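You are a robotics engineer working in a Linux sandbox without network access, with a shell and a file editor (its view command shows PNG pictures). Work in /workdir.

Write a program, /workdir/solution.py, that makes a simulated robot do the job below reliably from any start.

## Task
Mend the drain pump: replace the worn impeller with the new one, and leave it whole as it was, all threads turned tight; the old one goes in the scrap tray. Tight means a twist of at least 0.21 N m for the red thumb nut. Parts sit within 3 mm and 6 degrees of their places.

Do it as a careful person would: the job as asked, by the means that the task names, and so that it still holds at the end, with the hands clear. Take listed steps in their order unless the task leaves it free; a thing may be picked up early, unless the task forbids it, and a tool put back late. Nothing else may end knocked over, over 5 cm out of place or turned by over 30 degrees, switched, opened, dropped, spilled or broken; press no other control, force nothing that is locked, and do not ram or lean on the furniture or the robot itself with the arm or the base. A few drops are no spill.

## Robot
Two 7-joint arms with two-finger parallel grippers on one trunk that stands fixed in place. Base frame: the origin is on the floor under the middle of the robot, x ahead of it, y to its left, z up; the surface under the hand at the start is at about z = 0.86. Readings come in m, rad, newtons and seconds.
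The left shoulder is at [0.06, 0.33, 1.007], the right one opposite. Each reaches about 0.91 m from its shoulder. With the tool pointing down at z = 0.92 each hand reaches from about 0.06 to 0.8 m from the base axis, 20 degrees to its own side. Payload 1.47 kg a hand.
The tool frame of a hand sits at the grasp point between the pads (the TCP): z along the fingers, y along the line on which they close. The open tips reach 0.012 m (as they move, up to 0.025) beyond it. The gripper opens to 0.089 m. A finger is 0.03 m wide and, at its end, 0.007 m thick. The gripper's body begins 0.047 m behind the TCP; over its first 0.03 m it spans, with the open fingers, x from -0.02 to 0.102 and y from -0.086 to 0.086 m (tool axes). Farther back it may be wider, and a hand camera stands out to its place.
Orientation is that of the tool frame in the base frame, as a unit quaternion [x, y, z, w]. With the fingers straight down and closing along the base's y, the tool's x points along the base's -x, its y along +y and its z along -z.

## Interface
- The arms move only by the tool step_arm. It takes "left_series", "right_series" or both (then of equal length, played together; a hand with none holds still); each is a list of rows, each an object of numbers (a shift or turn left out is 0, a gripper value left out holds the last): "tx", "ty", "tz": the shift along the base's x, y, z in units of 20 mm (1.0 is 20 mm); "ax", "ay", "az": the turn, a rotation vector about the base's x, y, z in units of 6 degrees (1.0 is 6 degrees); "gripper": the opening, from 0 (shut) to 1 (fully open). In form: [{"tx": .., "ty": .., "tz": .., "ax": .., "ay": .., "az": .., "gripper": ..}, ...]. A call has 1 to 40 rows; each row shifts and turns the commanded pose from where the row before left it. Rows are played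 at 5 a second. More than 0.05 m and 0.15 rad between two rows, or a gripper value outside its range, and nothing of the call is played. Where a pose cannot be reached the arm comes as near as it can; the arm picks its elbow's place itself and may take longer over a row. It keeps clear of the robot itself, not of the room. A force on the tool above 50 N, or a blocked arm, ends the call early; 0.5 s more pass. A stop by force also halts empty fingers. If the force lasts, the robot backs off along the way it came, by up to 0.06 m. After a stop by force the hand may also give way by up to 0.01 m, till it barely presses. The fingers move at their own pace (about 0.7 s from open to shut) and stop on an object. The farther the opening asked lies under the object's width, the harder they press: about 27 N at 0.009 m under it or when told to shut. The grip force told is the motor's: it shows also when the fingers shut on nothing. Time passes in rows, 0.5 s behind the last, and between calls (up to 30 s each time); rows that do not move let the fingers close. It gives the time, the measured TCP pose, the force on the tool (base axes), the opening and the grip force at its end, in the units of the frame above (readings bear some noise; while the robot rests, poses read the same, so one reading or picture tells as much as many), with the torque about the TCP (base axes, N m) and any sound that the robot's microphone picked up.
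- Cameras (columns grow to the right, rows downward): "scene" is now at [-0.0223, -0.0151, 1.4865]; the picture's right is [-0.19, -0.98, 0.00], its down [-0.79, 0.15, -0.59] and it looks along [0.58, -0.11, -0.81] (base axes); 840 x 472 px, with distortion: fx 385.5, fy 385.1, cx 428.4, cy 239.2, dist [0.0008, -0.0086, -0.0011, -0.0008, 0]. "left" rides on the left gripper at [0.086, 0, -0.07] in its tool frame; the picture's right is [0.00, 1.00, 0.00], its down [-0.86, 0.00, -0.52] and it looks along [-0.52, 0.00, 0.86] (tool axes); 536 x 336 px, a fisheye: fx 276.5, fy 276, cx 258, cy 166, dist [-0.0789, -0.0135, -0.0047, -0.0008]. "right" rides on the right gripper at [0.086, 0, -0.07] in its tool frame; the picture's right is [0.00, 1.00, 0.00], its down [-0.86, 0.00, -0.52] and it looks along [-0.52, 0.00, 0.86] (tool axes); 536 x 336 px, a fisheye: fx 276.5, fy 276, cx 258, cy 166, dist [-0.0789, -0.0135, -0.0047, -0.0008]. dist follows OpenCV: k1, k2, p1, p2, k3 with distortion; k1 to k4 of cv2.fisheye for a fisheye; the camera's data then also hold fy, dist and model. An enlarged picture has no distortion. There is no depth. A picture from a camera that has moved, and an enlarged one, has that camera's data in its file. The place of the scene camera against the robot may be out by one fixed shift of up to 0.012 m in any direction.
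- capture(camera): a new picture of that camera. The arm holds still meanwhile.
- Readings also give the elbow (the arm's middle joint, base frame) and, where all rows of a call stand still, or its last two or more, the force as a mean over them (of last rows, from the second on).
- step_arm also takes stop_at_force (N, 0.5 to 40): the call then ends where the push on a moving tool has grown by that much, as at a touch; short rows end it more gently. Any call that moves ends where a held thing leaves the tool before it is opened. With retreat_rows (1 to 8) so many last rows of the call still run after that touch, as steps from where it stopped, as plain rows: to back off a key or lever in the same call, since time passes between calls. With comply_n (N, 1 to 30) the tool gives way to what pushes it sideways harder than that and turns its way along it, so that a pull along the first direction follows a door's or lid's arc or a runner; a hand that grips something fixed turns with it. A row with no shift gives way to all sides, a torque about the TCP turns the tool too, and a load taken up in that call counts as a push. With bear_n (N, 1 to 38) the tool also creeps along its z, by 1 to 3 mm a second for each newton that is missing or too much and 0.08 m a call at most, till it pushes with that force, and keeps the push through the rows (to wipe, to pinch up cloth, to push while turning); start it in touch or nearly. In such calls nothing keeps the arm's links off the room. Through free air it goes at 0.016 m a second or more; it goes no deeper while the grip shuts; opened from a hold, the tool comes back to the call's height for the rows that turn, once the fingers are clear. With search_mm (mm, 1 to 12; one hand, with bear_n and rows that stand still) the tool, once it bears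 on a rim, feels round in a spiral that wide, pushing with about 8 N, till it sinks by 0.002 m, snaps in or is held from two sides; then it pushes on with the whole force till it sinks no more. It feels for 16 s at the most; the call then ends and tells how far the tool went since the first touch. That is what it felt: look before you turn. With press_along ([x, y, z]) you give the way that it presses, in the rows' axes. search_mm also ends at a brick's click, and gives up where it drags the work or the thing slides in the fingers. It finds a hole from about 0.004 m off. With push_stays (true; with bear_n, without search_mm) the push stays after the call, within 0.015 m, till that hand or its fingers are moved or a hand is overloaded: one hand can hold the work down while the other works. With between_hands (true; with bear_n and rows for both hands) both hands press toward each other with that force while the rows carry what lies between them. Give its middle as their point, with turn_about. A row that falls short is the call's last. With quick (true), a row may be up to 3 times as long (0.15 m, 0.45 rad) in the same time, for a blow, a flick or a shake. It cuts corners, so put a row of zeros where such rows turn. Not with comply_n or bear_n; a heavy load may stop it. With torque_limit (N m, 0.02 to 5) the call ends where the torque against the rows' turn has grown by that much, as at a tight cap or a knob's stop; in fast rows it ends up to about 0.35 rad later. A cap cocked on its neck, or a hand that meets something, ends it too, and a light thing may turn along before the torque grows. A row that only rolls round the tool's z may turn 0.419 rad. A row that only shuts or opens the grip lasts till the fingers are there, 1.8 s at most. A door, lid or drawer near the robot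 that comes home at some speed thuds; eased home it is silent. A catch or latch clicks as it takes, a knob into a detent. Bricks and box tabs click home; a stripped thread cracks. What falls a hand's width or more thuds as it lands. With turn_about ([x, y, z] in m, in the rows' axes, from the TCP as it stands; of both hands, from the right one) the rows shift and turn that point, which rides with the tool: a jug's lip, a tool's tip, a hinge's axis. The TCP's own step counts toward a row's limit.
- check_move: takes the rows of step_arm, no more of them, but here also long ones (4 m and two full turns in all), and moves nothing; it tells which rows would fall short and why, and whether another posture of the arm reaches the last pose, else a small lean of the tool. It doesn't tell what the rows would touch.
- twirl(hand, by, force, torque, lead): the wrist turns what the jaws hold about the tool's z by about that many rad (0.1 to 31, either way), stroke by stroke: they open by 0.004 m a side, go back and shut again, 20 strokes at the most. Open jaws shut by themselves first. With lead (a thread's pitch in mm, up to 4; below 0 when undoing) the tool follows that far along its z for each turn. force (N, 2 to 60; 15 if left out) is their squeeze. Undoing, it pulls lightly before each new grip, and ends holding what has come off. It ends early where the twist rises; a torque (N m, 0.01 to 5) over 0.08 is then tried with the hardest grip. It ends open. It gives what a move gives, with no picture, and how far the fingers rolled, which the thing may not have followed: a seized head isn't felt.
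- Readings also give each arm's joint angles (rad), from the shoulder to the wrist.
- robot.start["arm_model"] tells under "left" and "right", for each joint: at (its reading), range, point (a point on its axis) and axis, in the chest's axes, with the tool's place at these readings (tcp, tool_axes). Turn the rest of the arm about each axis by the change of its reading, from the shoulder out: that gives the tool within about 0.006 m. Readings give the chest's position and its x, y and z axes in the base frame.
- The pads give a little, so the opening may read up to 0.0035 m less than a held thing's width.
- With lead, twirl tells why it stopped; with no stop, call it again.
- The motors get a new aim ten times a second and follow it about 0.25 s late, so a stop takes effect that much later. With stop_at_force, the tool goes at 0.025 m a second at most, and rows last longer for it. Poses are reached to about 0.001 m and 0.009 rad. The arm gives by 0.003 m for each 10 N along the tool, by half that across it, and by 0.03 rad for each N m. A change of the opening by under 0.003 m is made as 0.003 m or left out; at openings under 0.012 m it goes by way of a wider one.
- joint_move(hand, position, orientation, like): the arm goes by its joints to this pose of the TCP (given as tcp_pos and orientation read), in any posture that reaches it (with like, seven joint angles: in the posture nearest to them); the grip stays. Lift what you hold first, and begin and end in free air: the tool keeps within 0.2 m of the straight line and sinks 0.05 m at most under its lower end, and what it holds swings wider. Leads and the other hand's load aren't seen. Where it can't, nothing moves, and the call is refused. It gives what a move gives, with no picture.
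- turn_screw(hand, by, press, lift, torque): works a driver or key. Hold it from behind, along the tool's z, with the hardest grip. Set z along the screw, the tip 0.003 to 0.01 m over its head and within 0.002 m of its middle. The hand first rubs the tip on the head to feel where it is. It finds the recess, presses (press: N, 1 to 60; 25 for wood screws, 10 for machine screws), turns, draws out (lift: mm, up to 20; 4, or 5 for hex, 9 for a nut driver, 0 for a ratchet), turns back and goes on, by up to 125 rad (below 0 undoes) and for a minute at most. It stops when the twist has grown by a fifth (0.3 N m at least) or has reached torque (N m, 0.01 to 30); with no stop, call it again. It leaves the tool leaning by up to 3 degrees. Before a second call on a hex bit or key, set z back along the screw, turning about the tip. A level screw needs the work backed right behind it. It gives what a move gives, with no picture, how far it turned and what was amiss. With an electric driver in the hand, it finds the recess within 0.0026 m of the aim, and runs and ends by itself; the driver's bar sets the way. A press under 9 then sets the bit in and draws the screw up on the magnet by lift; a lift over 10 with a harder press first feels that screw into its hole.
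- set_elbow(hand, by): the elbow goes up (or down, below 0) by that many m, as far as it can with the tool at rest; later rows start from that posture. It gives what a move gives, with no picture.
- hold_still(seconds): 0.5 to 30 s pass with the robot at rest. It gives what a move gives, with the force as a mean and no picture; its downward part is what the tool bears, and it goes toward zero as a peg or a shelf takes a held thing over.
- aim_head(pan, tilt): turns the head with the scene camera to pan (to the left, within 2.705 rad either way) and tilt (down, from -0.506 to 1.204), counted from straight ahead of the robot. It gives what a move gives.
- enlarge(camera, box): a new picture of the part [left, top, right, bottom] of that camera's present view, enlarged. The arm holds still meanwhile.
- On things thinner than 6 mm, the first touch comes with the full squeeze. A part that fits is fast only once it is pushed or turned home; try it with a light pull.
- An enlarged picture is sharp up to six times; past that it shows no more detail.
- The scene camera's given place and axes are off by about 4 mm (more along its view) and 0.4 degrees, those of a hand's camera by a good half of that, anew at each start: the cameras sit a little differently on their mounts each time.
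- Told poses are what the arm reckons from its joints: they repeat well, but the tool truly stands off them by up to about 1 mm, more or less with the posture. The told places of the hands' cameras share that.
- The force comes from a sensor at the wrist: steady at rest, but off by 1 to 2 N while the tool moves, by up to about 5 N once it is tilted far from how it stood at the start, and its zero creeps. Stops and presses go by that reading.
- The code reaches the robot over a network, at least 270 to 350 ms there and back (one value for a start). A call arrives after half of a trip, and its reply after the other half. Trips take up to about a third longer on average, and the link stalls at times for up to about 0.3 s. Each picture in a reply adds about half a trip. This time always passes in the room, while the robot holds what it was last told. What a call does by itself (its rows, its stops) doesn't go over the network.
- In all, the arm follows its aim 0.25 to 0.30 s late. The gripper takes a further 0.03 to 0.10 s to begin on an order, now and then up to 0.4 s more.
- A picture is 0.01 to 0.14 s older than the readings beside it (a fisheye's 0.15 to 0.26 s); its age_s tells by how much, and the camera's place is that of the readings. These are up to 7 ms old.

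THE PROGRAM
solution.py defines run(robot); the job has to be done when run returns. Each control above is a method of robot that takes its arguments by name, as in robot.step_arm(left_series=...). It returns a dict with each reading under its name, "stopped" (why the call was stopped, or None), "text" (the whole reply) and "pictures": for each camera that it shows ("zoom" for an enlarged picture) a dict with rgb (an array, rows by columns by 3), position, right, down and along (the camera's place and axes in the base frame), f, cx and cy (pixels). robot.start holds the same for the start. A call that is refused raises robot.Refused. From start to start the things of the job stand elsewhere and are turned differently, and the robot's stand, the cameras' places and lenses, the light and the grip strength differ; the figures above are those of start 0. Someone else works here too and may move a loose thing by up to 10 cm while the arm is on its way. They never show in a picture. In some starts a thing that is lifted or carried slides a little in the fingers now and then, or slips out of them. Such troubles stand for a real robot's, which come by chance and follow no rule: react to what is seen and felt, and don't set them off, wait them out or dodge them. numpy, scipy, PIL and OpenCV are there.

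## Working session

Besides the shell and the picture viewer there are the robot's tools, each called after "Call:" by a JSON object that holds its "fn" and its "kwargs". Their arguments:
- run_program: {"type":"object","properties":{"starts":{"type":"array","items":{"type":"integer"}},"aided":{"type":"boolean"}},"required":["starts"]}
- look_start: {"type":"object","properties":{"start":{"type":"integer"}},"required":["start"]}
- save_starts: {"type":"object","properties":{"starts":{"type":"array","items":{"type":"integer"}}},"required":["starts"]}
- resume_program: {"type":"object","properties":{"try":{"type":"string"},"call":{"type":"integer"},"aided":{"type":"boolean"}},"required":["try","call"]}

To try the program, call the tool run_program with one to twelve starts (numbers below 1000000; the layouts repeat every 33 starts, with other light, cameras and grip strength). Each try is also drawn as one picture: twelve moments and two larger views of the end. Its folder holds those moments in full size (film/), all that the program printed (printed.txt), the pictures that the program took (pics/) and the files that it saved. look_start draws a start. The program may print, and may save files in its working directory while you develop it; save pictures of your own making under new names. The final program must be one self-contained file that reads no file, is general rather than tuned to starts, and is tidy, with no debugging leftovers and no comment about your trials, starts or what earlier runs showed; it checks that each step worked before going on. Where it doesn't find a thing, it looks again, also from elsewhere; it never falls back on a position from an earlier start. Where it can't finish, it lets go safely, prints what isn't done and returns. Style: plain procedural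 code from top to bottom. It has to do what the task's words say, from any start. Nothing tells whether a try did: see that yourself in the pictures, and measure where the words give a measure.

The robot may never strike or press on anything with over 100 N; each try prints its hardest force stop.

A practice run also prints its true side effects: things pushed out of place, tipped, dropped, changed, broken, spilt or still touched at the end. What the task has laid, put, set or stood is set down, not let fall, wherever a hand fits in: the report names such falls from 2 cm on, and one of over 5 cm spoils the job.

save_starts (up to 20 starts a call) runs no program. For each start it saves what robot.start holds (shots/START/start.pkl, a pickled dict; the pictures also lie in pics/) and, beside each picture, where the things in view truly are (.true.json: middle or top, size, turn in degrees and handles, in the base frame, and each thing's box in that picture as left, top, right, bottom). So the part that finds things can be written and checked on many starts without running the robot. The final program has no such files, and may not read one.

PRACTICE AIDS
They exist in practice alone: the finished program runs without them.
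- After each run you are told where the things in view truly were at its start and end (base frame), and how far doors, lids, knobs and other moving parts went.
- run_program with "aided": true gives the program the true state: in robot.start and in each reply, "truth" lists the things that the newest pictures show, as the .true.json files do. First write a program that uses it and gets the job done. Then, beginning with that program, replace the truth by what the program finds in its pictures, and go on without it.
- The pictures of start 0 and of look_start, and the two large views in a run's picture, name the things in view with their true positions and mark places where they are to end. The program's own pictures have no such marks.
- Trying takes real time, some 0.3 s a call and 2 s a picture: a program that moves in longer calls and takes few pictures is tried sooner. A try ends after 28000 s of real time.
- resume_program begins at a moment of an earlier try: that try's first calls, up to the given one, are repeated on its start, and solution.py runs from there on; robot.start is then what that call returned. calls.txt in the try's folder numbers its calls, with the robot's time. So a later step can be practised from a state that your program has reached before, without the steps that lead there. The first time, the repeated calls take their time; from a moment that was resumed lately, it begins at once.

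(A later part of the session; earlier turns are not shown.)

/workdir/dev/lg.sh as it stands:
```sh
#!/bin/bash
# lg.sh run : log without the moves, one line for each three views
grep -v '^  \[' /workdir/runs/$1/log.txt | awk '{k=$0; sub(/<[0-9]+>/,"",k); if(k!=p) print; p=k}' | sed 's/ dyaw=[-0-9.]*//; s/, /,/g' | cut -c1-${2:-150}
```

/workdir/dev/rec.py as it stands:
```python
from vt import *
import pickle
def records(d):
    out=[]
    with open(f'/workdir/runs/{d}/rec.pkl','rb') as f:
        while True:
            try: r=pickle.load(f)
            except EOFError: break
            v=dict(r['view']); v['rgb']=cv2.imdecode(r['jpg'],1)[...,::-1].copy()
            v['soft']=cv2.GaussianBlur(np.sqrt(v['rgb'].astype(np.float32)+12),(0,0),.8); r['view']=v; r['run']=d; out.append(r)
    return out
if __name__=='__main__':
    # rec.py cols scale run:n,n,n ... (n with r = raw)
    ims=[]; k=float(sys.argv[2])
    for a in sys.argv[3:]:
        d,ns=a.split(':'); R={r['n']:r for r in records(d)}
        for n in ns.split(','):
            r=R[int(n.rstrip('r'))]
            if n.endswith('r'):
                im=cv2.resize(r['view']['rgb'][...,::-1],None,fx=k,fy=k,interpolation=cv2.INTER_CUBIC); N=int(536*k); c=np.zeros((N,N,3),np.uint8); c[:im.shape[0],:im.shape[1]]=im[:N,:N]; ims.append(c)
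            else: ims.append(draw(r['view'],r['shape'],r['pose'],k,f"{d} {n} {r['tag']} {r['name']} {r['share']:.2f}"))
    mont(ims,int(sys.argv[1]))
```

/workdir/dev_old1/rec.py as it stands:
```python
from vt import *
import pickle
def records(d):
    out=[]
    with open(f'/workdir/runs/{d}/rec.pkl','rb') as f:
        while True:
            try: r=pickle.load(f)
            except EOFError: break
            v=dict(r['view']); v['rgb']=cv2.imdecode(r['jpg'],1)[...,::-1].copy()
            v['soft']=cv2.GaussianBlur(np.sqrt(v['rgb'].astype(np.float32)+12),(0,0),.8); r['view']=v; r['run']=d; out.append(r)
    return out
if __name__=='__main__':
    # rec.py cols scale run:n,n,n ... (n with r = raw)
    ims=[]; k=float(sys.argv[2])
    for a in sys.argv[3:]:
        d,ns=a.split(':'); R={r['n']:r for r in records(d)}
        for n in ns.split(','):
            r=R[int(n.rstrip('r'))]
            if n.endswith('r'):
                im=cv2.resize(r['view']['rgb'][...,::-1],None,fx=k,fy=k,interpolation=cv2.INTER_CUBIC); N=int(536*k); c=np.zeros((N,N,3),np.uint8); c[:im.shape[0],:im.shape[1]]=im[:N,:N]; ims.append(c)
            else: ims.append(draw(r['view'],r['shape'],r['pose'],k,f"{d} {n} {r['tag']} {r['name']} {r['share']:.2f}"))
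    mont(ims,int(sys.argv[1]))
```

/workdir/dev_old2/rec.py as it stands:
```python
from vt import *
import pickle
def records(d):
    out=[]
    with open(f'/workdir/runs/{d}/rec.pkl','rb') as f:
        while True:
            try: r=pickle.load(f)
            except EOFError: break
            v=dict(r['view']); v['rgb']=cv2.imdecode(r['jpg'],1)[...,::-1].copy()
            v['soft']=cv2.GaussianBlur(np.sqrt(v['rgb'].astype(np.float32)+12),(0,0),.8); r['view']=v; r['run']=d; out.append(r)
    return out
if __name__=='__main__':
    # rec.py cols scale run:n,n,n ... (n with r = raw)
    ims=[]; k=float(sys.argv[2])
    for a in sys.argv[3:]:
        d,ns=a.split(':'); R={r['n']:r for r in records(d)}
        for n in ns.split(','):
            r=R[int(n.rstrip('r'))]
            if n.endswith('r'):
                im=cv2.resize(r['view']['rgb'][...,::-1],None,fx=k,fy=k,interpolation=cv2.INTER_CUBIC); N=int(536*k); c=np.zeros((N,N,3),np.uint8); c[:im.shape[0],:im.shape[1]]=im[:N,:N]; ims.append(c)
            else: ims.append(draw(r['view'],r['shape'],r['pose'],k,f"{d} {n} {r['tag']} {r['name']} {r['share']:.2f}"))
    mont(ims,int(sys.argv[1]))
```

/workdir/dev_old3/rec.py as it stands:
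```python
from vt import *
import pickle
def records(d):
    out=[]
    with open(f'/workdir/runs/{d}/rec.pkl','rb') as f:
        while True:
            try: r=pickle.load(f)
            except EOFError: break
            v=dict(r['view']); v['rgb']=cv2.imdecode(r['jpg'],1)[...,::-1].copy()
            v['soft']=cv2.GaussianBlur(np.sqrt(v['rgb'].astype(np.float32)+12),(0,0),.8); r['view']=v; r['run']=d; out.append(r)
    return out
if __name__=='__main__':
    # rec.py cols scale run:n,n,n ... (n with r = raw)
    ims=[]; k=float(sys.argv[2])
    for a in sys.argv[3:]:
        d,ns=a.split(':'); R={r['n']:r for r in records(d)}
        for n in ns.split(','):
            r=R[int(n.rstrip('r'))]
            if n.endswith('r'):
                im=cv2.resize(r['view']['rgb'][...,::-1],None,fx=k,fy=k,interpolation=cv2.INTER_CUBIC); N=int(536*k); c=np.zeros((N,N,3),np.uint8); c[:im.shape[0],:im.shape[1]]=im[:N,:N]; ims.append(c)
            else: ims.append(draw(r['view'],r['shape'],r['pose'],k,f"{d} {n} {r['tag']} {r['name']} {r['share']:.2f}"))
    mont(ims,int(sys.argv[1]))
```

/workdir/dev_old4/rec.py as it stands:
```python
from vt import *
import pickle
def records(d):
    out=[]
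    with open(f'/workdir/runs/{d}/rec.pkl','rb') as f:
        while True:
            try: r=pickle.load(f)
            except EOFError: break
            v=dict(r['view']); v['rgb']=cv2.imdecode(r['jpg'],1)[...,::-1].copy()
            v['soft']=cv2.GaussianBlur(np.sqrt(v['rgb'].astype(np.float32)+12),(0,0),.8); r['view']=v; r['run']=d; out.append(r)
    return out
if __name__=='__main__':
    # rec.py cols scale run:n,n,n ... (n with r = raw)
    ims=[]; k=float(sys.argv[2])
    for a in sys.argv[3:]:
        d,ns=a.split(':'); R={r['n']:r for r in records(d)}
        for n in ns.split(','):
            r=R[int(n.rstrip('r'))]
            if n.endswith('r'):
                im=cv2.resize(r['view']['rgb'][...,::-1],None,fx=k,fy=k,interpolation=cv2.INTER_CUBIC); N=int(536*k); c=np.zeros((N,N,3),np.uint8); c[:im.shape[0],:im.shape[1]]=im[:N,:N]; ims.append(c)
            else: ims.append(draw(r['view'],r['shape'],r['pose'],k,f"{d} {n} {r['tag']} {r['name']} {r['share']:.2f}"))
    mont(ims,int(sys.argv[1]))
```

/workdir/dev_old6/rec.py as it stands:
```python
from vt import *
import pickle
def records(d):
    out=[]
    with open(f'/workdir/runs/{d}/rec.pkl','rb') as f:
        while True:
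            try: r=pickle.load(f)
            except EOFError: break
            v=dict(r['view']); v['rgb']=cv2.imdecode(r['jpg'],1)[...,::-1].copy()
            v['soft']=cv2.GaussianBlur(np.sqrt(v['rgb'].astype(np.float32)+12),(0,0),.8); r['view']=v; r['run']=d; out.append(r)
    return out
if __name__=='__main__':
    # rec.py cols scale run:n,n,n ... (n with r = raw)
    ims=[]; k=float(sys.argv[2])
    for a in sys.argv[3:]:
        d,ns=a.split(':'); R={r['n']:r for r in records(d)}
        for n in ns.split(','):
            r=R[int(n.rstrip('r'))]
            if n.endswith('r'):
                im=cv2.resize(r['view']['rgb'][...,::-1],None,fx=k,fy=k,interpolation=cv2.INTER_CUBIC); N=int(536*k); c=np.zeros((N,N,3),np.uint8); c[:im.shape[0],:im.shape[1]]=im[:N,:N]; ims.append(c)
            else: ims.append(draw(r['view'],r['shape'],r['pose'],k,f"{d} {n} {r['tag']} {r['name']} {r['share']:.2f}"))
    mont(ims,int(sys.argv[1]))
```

Call:
{"fn": "run_program", "kwargs": {"starts": [267,284,252,295,210,277], "aided": true}}

```text
start 267: the program ran to its end; ended at 648 s after 242 calls; force stops 0; side effects: none; picture: runs/042_start267/film.png
truly, at the start (base frame, m): drain pump motor middle [0.392, -0.143, 0.934], turned -98.0 degrees; new impeller middle [0.35, 0.062, 0.877], turned 84.0 degrees; pump cover middle [0.382, -0.142, 0.976], turned -98.0 degrees; red thumb nut middle [0.4, -0.091, 0.995], turned -98.0 degrees; red thumb nut middle [0.385, -0.196, 0.995], turned -98.0 degrees; drain scrap top [0.485, 0.16, 0.864], turned 90.0 degrees; spares dish middle [0.35, 0.062, 0.866], turned 84.0 degrees; scrap tray middle [0.485, 0.16, 0.866], turned 90.0 degrees; button back middle [0.568, 0.034, 0.862], turned 90.0 degrees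; button back middle [0.579, 0.079, 0.862], turned 90.0 degrees; button back middle [0.597, 0.001, 0.862], turned 90.0 degrees; button back middle [0.576, -0.056, 0.862], turned 90.0 degrees; cloth button shell middle [0.622, 0.052, 0.862], turned 90.0 degrees; silver bangle middle [0.6, 0.19, 0.864], turned 90.0 degrees; cloth button shell middle [0.638, 0.098, 0.862], turned 90.0 degrees; cloth button shell middle [0.631, -0.033, 0.862], turned 90.0 degrees
truly, at the end (base frame, m): drain pump motor middle [0.392, -0.143, 0.934], turned -98.0 degrees; new impeller middle [0.511, -0.183, 0.873], turned 69.0 degrees; pump cover middle [0.382, -0.142, 0.976], turned -98.0 degrees; red thumb nut middle [0.4, -0.091, 0.995], turned -98.0 degrees; red thumb nut middle [0.385, -0.196, 0.995], turned -98.0 degrees; drain scrap top [0.485, 0.16, 0.864], turned 90.0 degrees; pump leaflet middle [0.386, -0.511, 0.993], turned -90.0 degrees
truly, parts that move: button press ram slides from 0 (shut) to 92 (open) mm: -0 at the start, -0 to -0 on the way, -0 at the end; bobbin winder power switch turns from 0 (shut) to 50 (open) degrees: -0 at the start, -0 to -0 on the way, -0 at the end
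right new impeller: the fingers missed the new impeller
right new impeller: the fingers missed the new impeller
right new impeller: the fingers missed the new impeller
right new impeller: the fingers missed the new impeller
right new impeller: the fingers missed the new impeller
right new impeller: the fingers missed the new impeller
right new impeller: the fingers missed the new impeller
right new impeller: the fingers missed the new impeller
Not done: find the things; take off the first nut; take off the second nut; take off the cover; take off the strainer; put the worn impeller in the tray; fit the new impeller; put back the strainer; put back the cover; screw on the first nut; screw on the second nut; tighten the nuts

start 284: the program ran to its end; ended at 693 s after 252 calls; force stops 0; side effects: none; picture: runs/042_start284/film.png
truly, at the start (base frame, m): drain pump motor middle [0.367, -0.077, 0.934], turned -132.0 degrees; new impeller middle [0.346, 0.117, 0.877], turned 107.0 degrees; pump cover middle [0.359, -0.07, 0.976], turned -132.0 degrees; red thumb nut middle [0.403, -0.038, 0.995], turned -132.0 degrees; red thumb nut middle [0.332, -0.117, 0.995], turned -132.0 degrees; drain scrap top [0.485, 0.11, 0.864], turned 90.0 degrees; spares dish middle [0.346, 0.117, 0.866], turned 107.0 degrees; scrap tray middle [0.485, 0.11, 0.866], turned 90.0 degrees; silver bangle middle [0.6, 0.14, 0.864], turned 90.0 degrees; folded glasses middle [0.6, 0.28, 0.881], turned -100.0 degrees; button back middle [0.579, 0.029, 0.862], turned 90.0 degrees; button back middle [0.568, -0.016, 0.862], turned 90.0 degrees; cloth button shell middle [0.638, 0.048, 0.862], turned 90.0 degrees; cloth button shell middle [0.622, 0.002, 0.862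], turned 90.0 degrees; button back middle [0.597, -0.049, 0.862], turned 90.0 degrees; button back middle [0.576, -0.106, 0.862], turned 90.0 degrees
truly, at the end (base frame, m): drain pump motor middle [0.367, -0.077, 0.934], turned -132.0 degrees; new impeller middle [0.616, -0.151, 0.873], turned 78.0 degrees; pump cover middle [0.359, -0.07, 0.976], turned -132.0 degrees; red thumb nut middle [0.403, -0.038, 0.995], turned -132.0 degrees; red thumb nut middle [0.332, -0.117, 0.995], turned -132.0 degrees; drain scrap top [0.485, 0.11, 0.864], turned 90.0 degrees; pump leaflet middle [0.386, -0.581, 0.993], turned -96.0 degrees; ironing press dial middle [0.519, 0.61, 0.893], turned to 0.0 degrees (shut 0.0, open 150.0)
truly, parts that move: ironing press dial turns from 0 (shut) to 150 (open) degrees: 0 at the start, 0 to 0 on the way, 0 at the end; button press ram slides from 0 (shut) to 92 (open) mm: -0 at the start, -0 to -0 on the way, -0 at the end; bobbin winder power switch turns from 0 (shut) to 50 (open) degrees: -0 at the start, -0 to -0 on the way, -0 at the end
right new impeller: the fingers missed the new impeller
right new impeller: the fingers missed the new impeller
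right new impeller: the fingers missed the new impeller
right new impeller: the fingers missed the new impeller
right new impeller: the fingers missed the new impeller
right new impeller: the fingers missed the new impeller
right new impeller: the fingers missed the new impeller
right new impeller: the fingers missed the new impeller
Not done: find the things; take off the first nut; take off the second nut; take off the cover; take off the strainer; put the worn impeller in the tray; fit the new impeller; put back the strainer; put back the cover; screw on the first nut; screw on the second nut; tighten the nuts

start 252: the program ran to its end; ended at 683 s after 267 calls; force stops 0; side effects: none; picture: runs/042_start252/film.png
truly, at the start (base frame, m): drain pump motor middle [0.455, -0.147, 0.934], turned -87.0 degrees; new impeller middle [0.463, 0.096, 0.877], turned 92.0 degrees; pump cover middle [0.444, -0.148, 0.976], turned -87.0 degrees; red thumb nut middle [0.452, -0.094, 0.995], turned -87.0 degrees; red thumb nut middle [0.458, -0.2, 0.995], turned -87.0 degrees; drain scrap top [0.585, 0.06, 0.864], turned 90.0 degrees; spares dish middle [0.463, 0.096, 0.866], turned 92.0 degrees; scrap tray middle [0.585, 0.06, 0.866], turned 90.0 degrees; silver bangle middle [0.7, 0.09, 0.864], turned 90.0 degrees; button back middle [0.679, -0.021, 0.862], turned 90.0 degrees; folded glasses middle [0.7, 0.23, 0.881], turned -100.0 degrees; button back middle [0.668, -0.066, 0.862], turned 90.0 degrees
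truly, at the end (base frame, m): drain pump motor middle [0.455, -0.147, 0.934], turned -87.0 degrees; new impeller middle [0.525, -0.089, 0.873], turned -36.0 degrees; pump cover middle [0.444, -0.148, 0.976], turned -87.0 degrees; red thumb nut middle [0.452, -0.094, 0.995], turned -87.0 degrees; red thumb nut middle [0.458, -0.2, 0.995], turned -87.0 degrees; drain scrap top [0.585, 0.06, 0.864], turned 90.0 degrees; pump leaflet middle [0.501, -0.552, 0.993], turned -86.0 degrees
truly, parts that move: ultrasonic cleaner start button slides from 0 (shut) to 3 (open) mm: -0 at the start, -0 to -0 on the way, -0 at the end
right new impeller: the right hand did not get where it should
right new impeller: the right hand did not get where it should
right new impeller: the right hand did not get where it should
right new impeller: the right hand did not get where it should
right new impeller: the right hand did not get where it should
right new impeller: the right hand did not get where it should
right new impeller: there is no room for the right hand
right new impeller: there is no room for the right hand
Not done: find the things; take off the first nut; take off the second nut; take off the cover; take off the strainer; put the worn impeller in the tray; fit the new impeller; put back the strainer; put back the cover; screw on the first nut; screw on the second nut; tighten the nuts

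start 295: the program ran to its end; ended at 943 s after 339 calls; force stops 0; side effects: shank was pushed out of place; picture: runs/042_start295/film.png
truly, at the start (base frame, m): drain pump motor middle [0.438, -0.04, 0.934], turned -55.0 degrees; new impeller middle [0.38, 0.135, 0.877], turned 99.0 degrees; pump cover middle [0.429, -0.046, 0.976], turned -55.0 degrees; red thumb nut middle [0.407, 0.003, 0.995], turned -55.0 degrees; red thumb nut middle [0.468, -0.083, 0.995], turned -55.0 degrees; drain scrap top [0.535, 0.16, 0.864], turned 90.0 degrees; spares dish middle [0.38, 0.135, 0.866], turned 99.0 degrees; pump leaflet middle [0.419, -0.472, 0.993], turned -91.0 degrees
truly, at the end (base frame, m): drain pump motor middle [0.438, -0.04, 0.934], turned -55.0 degrees; new impeller middle [0.523, 0.067, 0.873], turned 24.0 degrees; pump cover middle [0.429, -0.046, 0.976], turned -55.0 degrees; red thumb nut middle [0.407, 0.003, 0.995], turned -55.0 degrees; red thumb nut middle [0.468, -0.083, 0.995], turned -55.0 degrees; drain scrap top [0.535, 0.16, 0.864], turned 90.0 degrees; pump leaflet middle [0.419, -0.472, 0.993], turned -91.0 degrees
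truly, parts that move: button press ram slides from 0 (shut) to 92 (open) mm: -0 at the start, -0 to -0 on the way, -0 at the end; ultrasonic cleaner start button slides from 0 (shut) to 3 (open) mm: -0 at the start, -0 to -0 on the way, -0 at the end; ultrasonic cleaner lid turns from 0 (shut) to 100 (open) degrees: -0 at the start, -0 to -0 on the way, -0 at the end
right new impeller: the new impeller is not where it seems to be
right new impeller: the new impeller is not where it seems to be
right new impeller: the new impeller is not where it seems to be
right new impeller: the new impeller is not where it seems to be
right new impeller: the new impeller is not where it seems to be
right new impeller: the new impeller is not where it seems to be
right new impeller: the new impeller is not where it seems to be
right new impeller: the new impeller is not where it seems to be
Not done: find the things; take off the first nut; take off the second nut; take off the cover; take off the strainer; put the worn impeller in the tray; fit the new impeller; put back the strainer; put back the cover; screw on the first nut; screw on the second nut; tighten the nuts

start 210: the program ran to its end; ended at 1548 s after 608 calls; force stops 0; side effects: none; picture: runs/042_start210/film.png
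truly, at the start (base frame, m): drain pump motor middle [0.523, -0.169, 0.934], turned -80.0 degrees; new impeller middle [0.394, 0.041, 0.877], turned 88.0 degrees; pump cover middle [0.512, -0.171, 0.976], turned -80.0 degrees; red thumb nut middle [0.514, -0.117, 0.995], turned -80.0 degrees; red thumb nut middle [0.532, -0.221, 0.995], turned -80.0 degrees; drain scrap top [0.535, 0.06, 0.864], turned 90.0 degrees; spares dish middle [0.394, 0.041, 0.866], turned 88.0 degrees; scrap tray middle [0.535, 0.06, 0.866], turned 90.0 degrees; button back middle [0.629, -0.021, 0.862], turned 90.0 degrees; silver bangle middle [0.65, 0.09, 0.864], turned 90.0 degrees; button back middle [0.618, -0.066, 0.862], turned 90.0 degrees; folded glasses middle [0.65, 0.23, 0.881], turned -100.0 degrees; cloth button shell middle [0.672, -0.048, 0.862], turned 90.0 degrees; button back middle [0.647, -0.099, 0.862], turned 90.0 degrees; cloth button shell middle [0.688, -0.002, 0.862], turned 90.0 degrees
truly, at the end (base frame, m): drain pump motor middle [0.523, -0.169, 0.934], turned -80.0 degrees; new impeller middle [0.42, -0.067, 0.873], turned -109.0 degrees; pump cover middle [0.512, -0.171, 0.976], turned -80.0 degrees; red thumb nut middle [0.087, -0.155, 0.054], turned 19.0 degrees; red thumb nut middle [0.532, -0.221, 0.995], turned -80.0 degrees; drain scrap top [0.535, 0.06, 0.864], turned 90.0 degrees; pump leaflet middle [0.432, -0.598, 0.993], turned -85.0 degrees
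truly, parts that move: button press ram slides from 0 (shut) to 92 (open) mm: -0 at the start, -0 to -0 on the way, -0 at the end; ultrasonic cleaner start button slides from 0 (shut) to 3 (open) mm: -0 at the start, -0 to -0 on the way, -0 at the end; bobbin winder power switch turns from 0 (shut) to 50 (open) degrees: -0 at the start, -0 to -0 on the way, -0 at the end
tumble: the right hand did not get where it should
right first nut: the first nut is not where it seems to be
right first nut: the first nut is not where it seems to be
right first nut: the first nut is not where it seems to be
right first nut: the first nut is not to be found
right first nut: the first nut is not where it seems to be
right first nut: the first nut is not to be found
right first nut: the first nut is not to be found
right first nut: the first nut is not to be found
Not done: take off the first nut; take off the second nut; take off the cover; take off the strainer; put the worn impeller in the tray; fit the new impeller; put back the strainer; put back the cover; screw on the first nut; screw on the second nut; tighten the nuts

start 277: the program ran to its end; ended at 1321 s after 521 calls; force stops 0; side effects: none; picture: runs/042_start277/film.png
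truly, at the start (base frame, m): drain pump motor middle [0.459, -0.028, 0.934], turned -77.0 degrees; new impeller middle [0.355, 0.154, 0.877], turned 95.0 degrees; pump cover middle [0.448, -0.03, 0.976], turned -77.0 degrees; red thumb nut middle [0.447, 0.024, 0.995], turned -77.0 degrees; red thumb nut middle [0.471, -0.08, 0.995], turned -77.0 degrees; drain scrap top [0.485, 0.21, 0.864], turned 90.0 degrees; spares dish middle [0.355, 0.154, 0.866], turned 95.0 degrees; scrap tray middle [0.485, 0.21, 0.866], turned 90.0 degrees; pump leaflet middle [0.408, -0.39, 0.993], turned -95.0 degrees; button back middle [0.579, 0.129, 0.862], turned 90.0 degrees; button back middle [0.568, 0.084, 0.862], turned 90.0 degrees; silver bangle middle [0.6, 0.24, 0.864], turned 90.0 degrees; button back middle [0.597, 0.051, 0.862], turned 90.0 degrees; cloth button shell middle [0.622, 0.102, 0.862], turned 90.0 degrees
truly, at the end (base frame, m): drain pump motor middle [0.459, -0.028, 0.934], turned -77.0 degrees; new impeller middle [0.458, 0.102, 0.873], turned 76.0 degrees; pump cover middle [0.448, -0.03, 0.976], turned -77.0 degrees; red thumb nut middle [0.427, -0.077, 0.876], turned -70.0 degrees; red thumb nut middle [0.471, -0.08, 0.995], turned -79.0 degrees; drain scrap top [0.485, 0.21, 0.864], turned 90.0 degrees; pump leaflet middle [0.408, -0.39, 0.993], turned -95.0 degrees
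truly, parts that move: button press ram slides from 0 (shut) to 92 (open) mm: -0 at the start, -0 to -0 on the way, -0 at the end
right new impeller: the fingers met something on their way down
right new impeller: the fingers met something on their way down
right first nut: the right hand did not get where it should
right first nut: the right hand did not get where it should
right first nut: the right hand did not get where it should
right first nut: the right hand did not get where it should
right first nut: the right hand did not get where it should
right first nut: the right hand did not get where it should
right first nut: the right hand did not get where it should
right first nut: the right hand did not get where it should
Not done: take off the first nut; take off the second nut; take off the cover; take off the strainer; put the worn impeller in the tray; fit the new impeller; put back the strainer; put back the cover; screw on the first nut; screw on the second nut; tighten the nuts
```

```bash
cd /workdir; for s in 267 284; do echo == $s; dev/lg.sh 042_start$s 135 | sed -n '/DROP\[/,$p' | head -24; done
```

```text
== 267
DROP[new impeller,88]
  <12> fallen new impeller share=0.35 at=[380.8,-125.2,976.9] yaw=-178.4 tilt=7.1 err=[-129.2,56.6,116.8] truetilt=180
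DROP fits 0.35 0.34 7
  <15> fallen new impeller share=0.73 at=[510.7,-184.6,882.2] yaw=-175.4 tilt=0.6 err=[-0.3,-1.4,22.2] truetilt=180
DROP fits 0.73 0.53 1
  <18> fallen new impeller share=0.75 at=[510.6,-184.4,883.1] yaw=-175.4 tilt=0.5 err=[-0.5,-1.5,23.1] truetilt=180
DROP fits 0.75 0.41 1
arm room new impeller -0.003
!!!!! TROUBLE right new impeller the fingers missed the new impeller ['recover:1597','close_on:1282']
  <21> fallen new impeller share=0.38 at=[409.2,-123.6,967.3] yaw=-173.3 tilt=44.9 err=[-101.8,50.2,103.5] truetilt=180
DROP fits 0.38 0.42 45
  <24> fallen new impeller share=0.83 at=[510.6,-183.9,882.7] yaw=-173.3 tilt=1.7 err=[-0.1,-1.1,22.7] truetilt=180
DROP fits 0.83 0.45 2
  <27> fallen new impeller share=0.77 at=[510.5,-184.8,882.5] yaw=-173.4 tilt=1.5 err=[-0.5,-2.1,22.5] truetilt=180
DROP fits 0.77 0.41 1
arm room new impeller -0.003
!!!!! TROUBLE right new impeller the fingers missed the new impeller ['recover:1597','close_on:1282']
  <30> fallen new impeller share=0.41 at=[416.6,-125.9,987.0] yaw=-120.1 tilt=138.7 err=[-89.2,63.9,104.3] truetilt=180
DROP fits 0.35 0.41 139
  <33> fallen new impeller share=0.78 at=[510.6,-183.9,883.7] yaw=-173.5 tilt=2.1 err=[0.1,-1.0,23.7] truetilt=180
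DROP fits 0.78 0.51 2
  <36> fallen new impeller share=0.70 at=[510.4,-184.6,882.7] yaw=-174.0 tilt=2.1 err=[-0.5,-2.1,22.7] truetilt=180
DROP fits 0.7 0.43 2
arm room new impeller -0.003
== 284
DROP[new impeller,88]
  <12> fallen new impeller share=0.96 at=[624.7,-75.1,865.3] yaw=-121.6 tilt=0.2 err=[-0.3,-0.0,0.3] truetilt=0
DROP fits 0.96 0.53 0
  <15> fallen new impeller share=0.95 at=[624.9,-74.9,865.8] yaw=-122.0 tilt=0.1 err=[-0.1,0.1,0.8] truetilt=0
DROP fits 0.95 0.47 0
arm room new impeller 0.052
spots 0.013 0 {'cover': [0.5,-0.124],'strainer': [0.396,-0.212],'new impeller': [0.492,-0.012],'worn impeller': [0.308,-0.204],'first n
bare 0.064 0.054 0.028
  <18> hold new impeller share=0.94 at=[491.6,-11.7,899.9] yaw=-122.4 tilt=0.2 err=[-0.3,0.3,0.9] truetilt=0
set down new impeller [ 0.4926 -0.0116  0.86  ]
  <19> glance new impeller share=0.99 at=[492.5,-12.1,859.6] yaw=-121.9 tilt=0.0 err=[-0.5,-0.1,-0.4] truetilt=0
arm room new impeller 0.087
  <20> glance new impeller share=0.75 at=[491.6,-12.5,859.2] yaw=-121.9 tilt=0.0 err=[-1.4,-0.5,-0.8] truetilt=0
DROP[new impeller,80]
  <21> fallen new impeller share=0.38 at=[613.5,15.5,868.3] yaw=173.2 tilt=29.0 err=[3.6,168.0,6.7] truetilt=180
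DROP fits 0.38 0.39 29
  <24> scan new impeller share=1.00 at=[615.1,-149.6,883.6] yaw=105.7 tilt=127.4 err=[0.3,-8.8,2.7] truetilt=180
  <25> scan new impeller share=1.00 at=[616.3,-159.8,875.7] yaw=0.0 tilt=0.0 err=[0.3,-8.8,15.7] truetilt=180
  <26> fallen new impeller share=0.81 at=[615.9,-151.2,883.2] yaw=0.2 tilt=0.6 err=[-0.2,-0.3,23.2] truetilt=180
DROP fits 0.81 0.35 1
  <29> fallen new impeller share=0.80 at=[615.9,-151.3,883.6] yaw=0.2 tilt=1.3 err=[-0.4,-0.4,23.6] truetilt=180
DROP fits 0.8 0.42 1
arm room new impeller 0.062
!!!!! TROUBLE right new impeller the fingers missed the new impeller ['recover:1597','close_on:1282']
```

```bash
cd /workdir; for s in 252 295 210 277; do echo == $s; dev/lg.sh 042_start$s 135 | sed -n '/DROP\[/,$p' | grep -v "^spots\|^bare\|glance\| hold \|^set down\|DROP fits\|slid\|inspect\|^height" | sed 's/ yaw=[-0-9.]*//; s/new impeller/imp/g; s/first nut/nut/g; s/share=//' | grep -v "fallen [a-z]* 0.[0-4]" | head -26; done
```

```text
== 252
DROP[imp,80]
  <12> fallen imp 0.92 at=[508.6,13.5,859.2] tilt=0.1 err=[0.6,-0.5,-0.8] truetilt=0
  <15> fallen imp 0.74 at=[508.6,13.3,859.7] tilt=0.3 err=[0.5,-0.7,-0.3] truetilt=0
arm room imp 0.086
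arm room imp 0.087
DROP[imp,88]
  <24> scan imp 0.94 at=[528.7,-98.6,882.1] tilt=138.4 err=[1.1,-1.4,-0.6] truetilt=138
  <25> scan imp 0.94 at=[526.1,-90.4,872.4] tilt=0.0 err=[1.1,-1.4,12.4] truetilt=138
  <26> fallen imp 0.94 at=[528.4,-98.3,883.7] tilt=138.2 err=[0.9,-1.0,1.0] truetilt=138
  <29> fallen imp 0.97 at=[528.5,-98.5,883.0] tilt=138.3 err=[1.0,-1.2,0.3] truetilt=138
arm room imp 0.116
option -0.0267 [ 0.525 -0.087  0.89 ] twist -101 slant 52
!!!!! TROUBLE right imp the right hand did not get where it should ['recover:1586','take_aslant:1535','reach_down:1269','trave
  <35> fallen imp 0.96 at=[528.4,-98.4,882.7] tilt=138.6 err=[0.9,-1.2,-0.1] truetilt=138
  <38> fallen imp 0.98 at=[528.5,-98.5,883.7] tilt=138.3 err=[1.1,-1.2,1.0] truetilt=138
arm room imp 0.116
option -0.0363 [ 0.526 -0.091  0.894] twist 79 slant -30
!!!!! TROUBLE right imp the right hand did not get where it should ['recover:1586','take_aslant:1535','reach_down:1269','trave
  <44> fallen imp 0.96 at=[528.4,-98.4,882.6] tilt=138.6 err=[0.9,-1.1,-0.2] truetilt=138
  <47> fallen imp 0.97 at=[528.2,-98.5,883.3] tilt=138.2 err=[0.8,-1.2,0.6] truetilt=138
arm room imp 0.116
option -0.0434 [ 0.527 -0.093  0.894] twist -101 slant 18
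!!!!! TROUBLE right imp the right hand did not get where it should ['recover:1586','take_aslant:1535','reach_down:1269','trave
  <53> fallen imp 0.95 at=[528.3,-98.4,883.1] tilt=138.4 err=[0.9,-1.1,0.4] truetilt=138
  <56> fallen imp 0.98 at=[528.4,-98.4,883.3] tilt=138.3 err=[1.0,-1.1,0.6] truetilt=138
arm room imp 0.116
== 295
DROP[imp,88]
  <15> fallen imp 0.88 at=[607.2,-21.1,859.7] tilt=0.1 err=[-0.8,-0.1,-0.3] truetilt=0
  <18> fallen imp 0.93 at=[606.9,-20.8,860.6] tilt=0.1 err=[-1.0,0.2,0.6] truetilt=0
arm room imp 0.063
arm room imp 0.067
DROP[imp,88]
  <27> fallen imp 0.74 at=[614.1,-50.2,882.4] tilt=138.4 err=[-1.0,-0.3,-0.3] truetilt=138
  <30> fallen imp 0.93 at=[613.9,-49.6,884.2] tilt=138.0 err=[-1.3,0.4,1.6] truetilt=138
arm room imp 0.077
option 0.0071 [ 0.609 -0.043  0.894] twist 99 slant -30
option -0.0111 [0.518 0.07  0.892] twist -86 slant 52
laid imp [0.5242 0.0644 0.8829] 56 0.4
  <33> fallen imp 0.54 at=[526.6,69.8,859.0] tilt=0.5 err=[3.7,2.7,-1.0] truetilt=0
  <36> scan imp 0.70 at=[355.3,-84.3,877.5] tilt=136.9 err=[-167.6,-160.2,-5.0] truetilt=0
  <37> scan imp 0.94 at=[524.7,63.0,858.5] tilt=0.0 err=[1.7,-4.0,-1.5] truetilt=0
  <38> fallen imp 0.52 at=[527.0,69.1,859.6] tilt=0.3 err=[4.1,2.0,-0.4] truetilt=0
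!!!!! TROUBLE right imp the imp is not where it seems to be ['recover:1582','track_down:1102']
  <44> scan imp 0.67 at=[359.1,-82.8,881.6] tilt=129.1 err=[-162.8,-159.8,0.4] truetilt=0
  <45> scan imp 0.67 at=[360.2,-92.8,873.4] tilt=0.0 err=[-162.8,-159.8,13.4] truetilt=0
  <46> scan imp 0.72 at=[448.9,-52.8,885.4] tilt=138.3 err=[-65.8,-117.3,2.7] truetilt=0
  <47> scan imp 0.72 at=[457.2,-50.3,875.7] tilt=0.0 err=[-65.8,-117.3,15.7] truetilt=0
  <48> scan imp 0.49 at=[497.9,-57.7,887.7] tilt=131.8 err=[-34.1,-128.3,6.0] truetilt=0
  <49> scan imp 0.50 at=[524.1,78.7,859.7] tilt=0.0 err=[1.1,11.7,-0.3] truetilt=0
  <50> scan imp 0.68 at=[343.3,-47.5,888.7] tilt=133.4 err=[-177.5,-105.3,6.7] truetilt=0
  <51> scan imp 0.68 at=[345.5,-38.3,879.7] tilt=0.0 err=[-177.5,-105.3,19.7] truetilt=0
  <52> scan imp 0.35 at=[373.1,176.4,883.7] tilt=128.3 err=[-148.7,99.3,2.7] truetilt=0
== 210
DROP[imp,80]
  <15> fallen imp 0.97 at=[402.0,-196.7,881.7] tilt=138.5 err=[-0.4,-1.5,-1.0] truetilt=138
  <18> fallen imp 0.96 at=[402.3,-196.7,882.8] tilt=138.1 err=[-0.1,-1.5,0.1] truetilt=138
arm room imp 0.088
option 0.0036 [ 0.397 -0.2    0.892] twist 8 slant 35
option 0.0184 [ 0.359 -0.069  0.891] twist -116 slant 52
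laid imp [ 0.3606 -0.0774  0.8853] 121 0.6
  <21> fallen imp 1.00 at=[358.9,-84.7,881.7] tilt=138.5 err=[-0.1,-1.1,-1.0] truetilt=138
  <24> fallen imp 0.99 at=[358.9,-84.7,882.1] tilt=138.1 err=[-0.0,-1.1,-0.5] truetilt=138
arm room imp 0.131
option 0.0073 [ 0.361 -0.092  0.892] twist -114 slant -30
option 0.0165 [0.383 0.147 0.892] twist 109 slant 52
laid imp [0.3746 0.1496 0.8828] 56 0.4
  <27> fallen imp 0.91 at=[381.1,147.9,858.4] tilt=0.2 err=[1.1,-1.1,-1.6] truetilt=0
  <30> fallen imp 0.89 at=[381.2,148.0,859.7] tilt=0.4 err=[1.1,-0.9,-0.3] truetilt=0
arm room imp 0.163
arm room imp 0.087
DROP[imp,80]
  <36> fallen imp 0.90 at=[557.0,-37.1,859.6] tilt=0.3 err=[1.0,-2.0,-0.4] truetilt=0
  <39> fallen imp 0.79 at=[557.3,-36.9,860.1] tilt=0.3 err=[1.2,-1.9,0.1] truetilt=0
arm room imp 0.087
===== step 1 take off the nut calls=181 t=428.5 wall=622
arm room nut 0.018
DROP[nut,45]
  <48> fallen nut 0.82 at=[395.4,-168.6,858.1] tilt=0.9 err=[-0.5,-1.5,-1.9] truetilt=0
  <51> fallen nut 0.92 at=[395.5,-168.5,859.1] tilt=0.1 err=[-0.6,-1.5,-0.9] truetilt=0
== 277
DROP[imp,80]
  <15> fallen imp 0.87 at=[370.6,-31.1,859.6] tilt=0.0 err=[0.6,-1.0,-0.4] truetilt=0
  <18> fallen imp 0.89 at=[370.6,-31.1,860.4] tilt=0.4 err=[0.6,-1.2,0.4] truetilt=0
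arm room imp 0.009
!!!!! TROUBLE right imp the fingers met something on their way down ['recover:1596','reach_down:1272']
  <24> fallen imp 0.93 at=[370.7,-31.0,859.8] tilt=0.2 err=[0.7,-1.0,-0.2] truetilt=0
  <27> fallen imp 0.81 at=[370.8,-31.0,860.2] tilt=0.2 err=[0.9,-1.0,0.2] truetilt=0
arm room imp 0.009
!!!!! TROUBLE right imp the fingers met something on their way down ['recover:1596','reach_down:1272']
  <33> fallen imp 0.94 at=[370.6,-31.1,859.1] tilt=0.0 err=[0.6,-1.0,-0.9] truetilt=0
  <36> fallen imp 0.88 at=[370.7,-31.0,860.4] tilt=0.1 err=[0.7,-1.1,0.4] truetilt=0
arm room imp 0.009
option 0.0095 [ 0.36  -0.031  0.9  ] twist -45 slant 52
option 0.0226 [0.306 0.008 0.899] twist -54 slant 52
laid imp [0.3163 0.0084 0.8604] 0 0.3
  <39> fallen imp 0.95 at=[316.6,8.2,859.1] tilt=0.1 err=[0.6,-0.8,-0.9] truetilt=0
  <42> fallen imp 0.94 at=[316.4,8.0,860.4] tilt=0.1 err=[0.4,-1.0,0.4] truetilt=0
arm room imp 0.056
arm room imp 0.049
DROP[imp,80]
  <51> fallen imp 0.92 at=[385.7,-1.1,865.4] tilt=12.0 err=[1.0,-0.7,0.1] truetilt=12
  <54> fallen imp 0.94 at=[385.8,-1.2,865.3] tilt=12.2 err=[1.1,-0.8,0.0] truetilt=12
arm room imp 0.014
option -0.0032 [ 0.372 -0.004  0.904] twist -34 slant 52
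option 0.0226 [0.314 0.006 0.904] twist -23 slant 35
laid imp [0.3152 0.0081 0.8613] 5 -0.9
```

```bash
cd /workdir/dev; python rec.py 3 0.8 042_start267:18r,19r 042_start284:29r 042_start252:15r,18r 042_start295:16r
```

```text
(no output)
```

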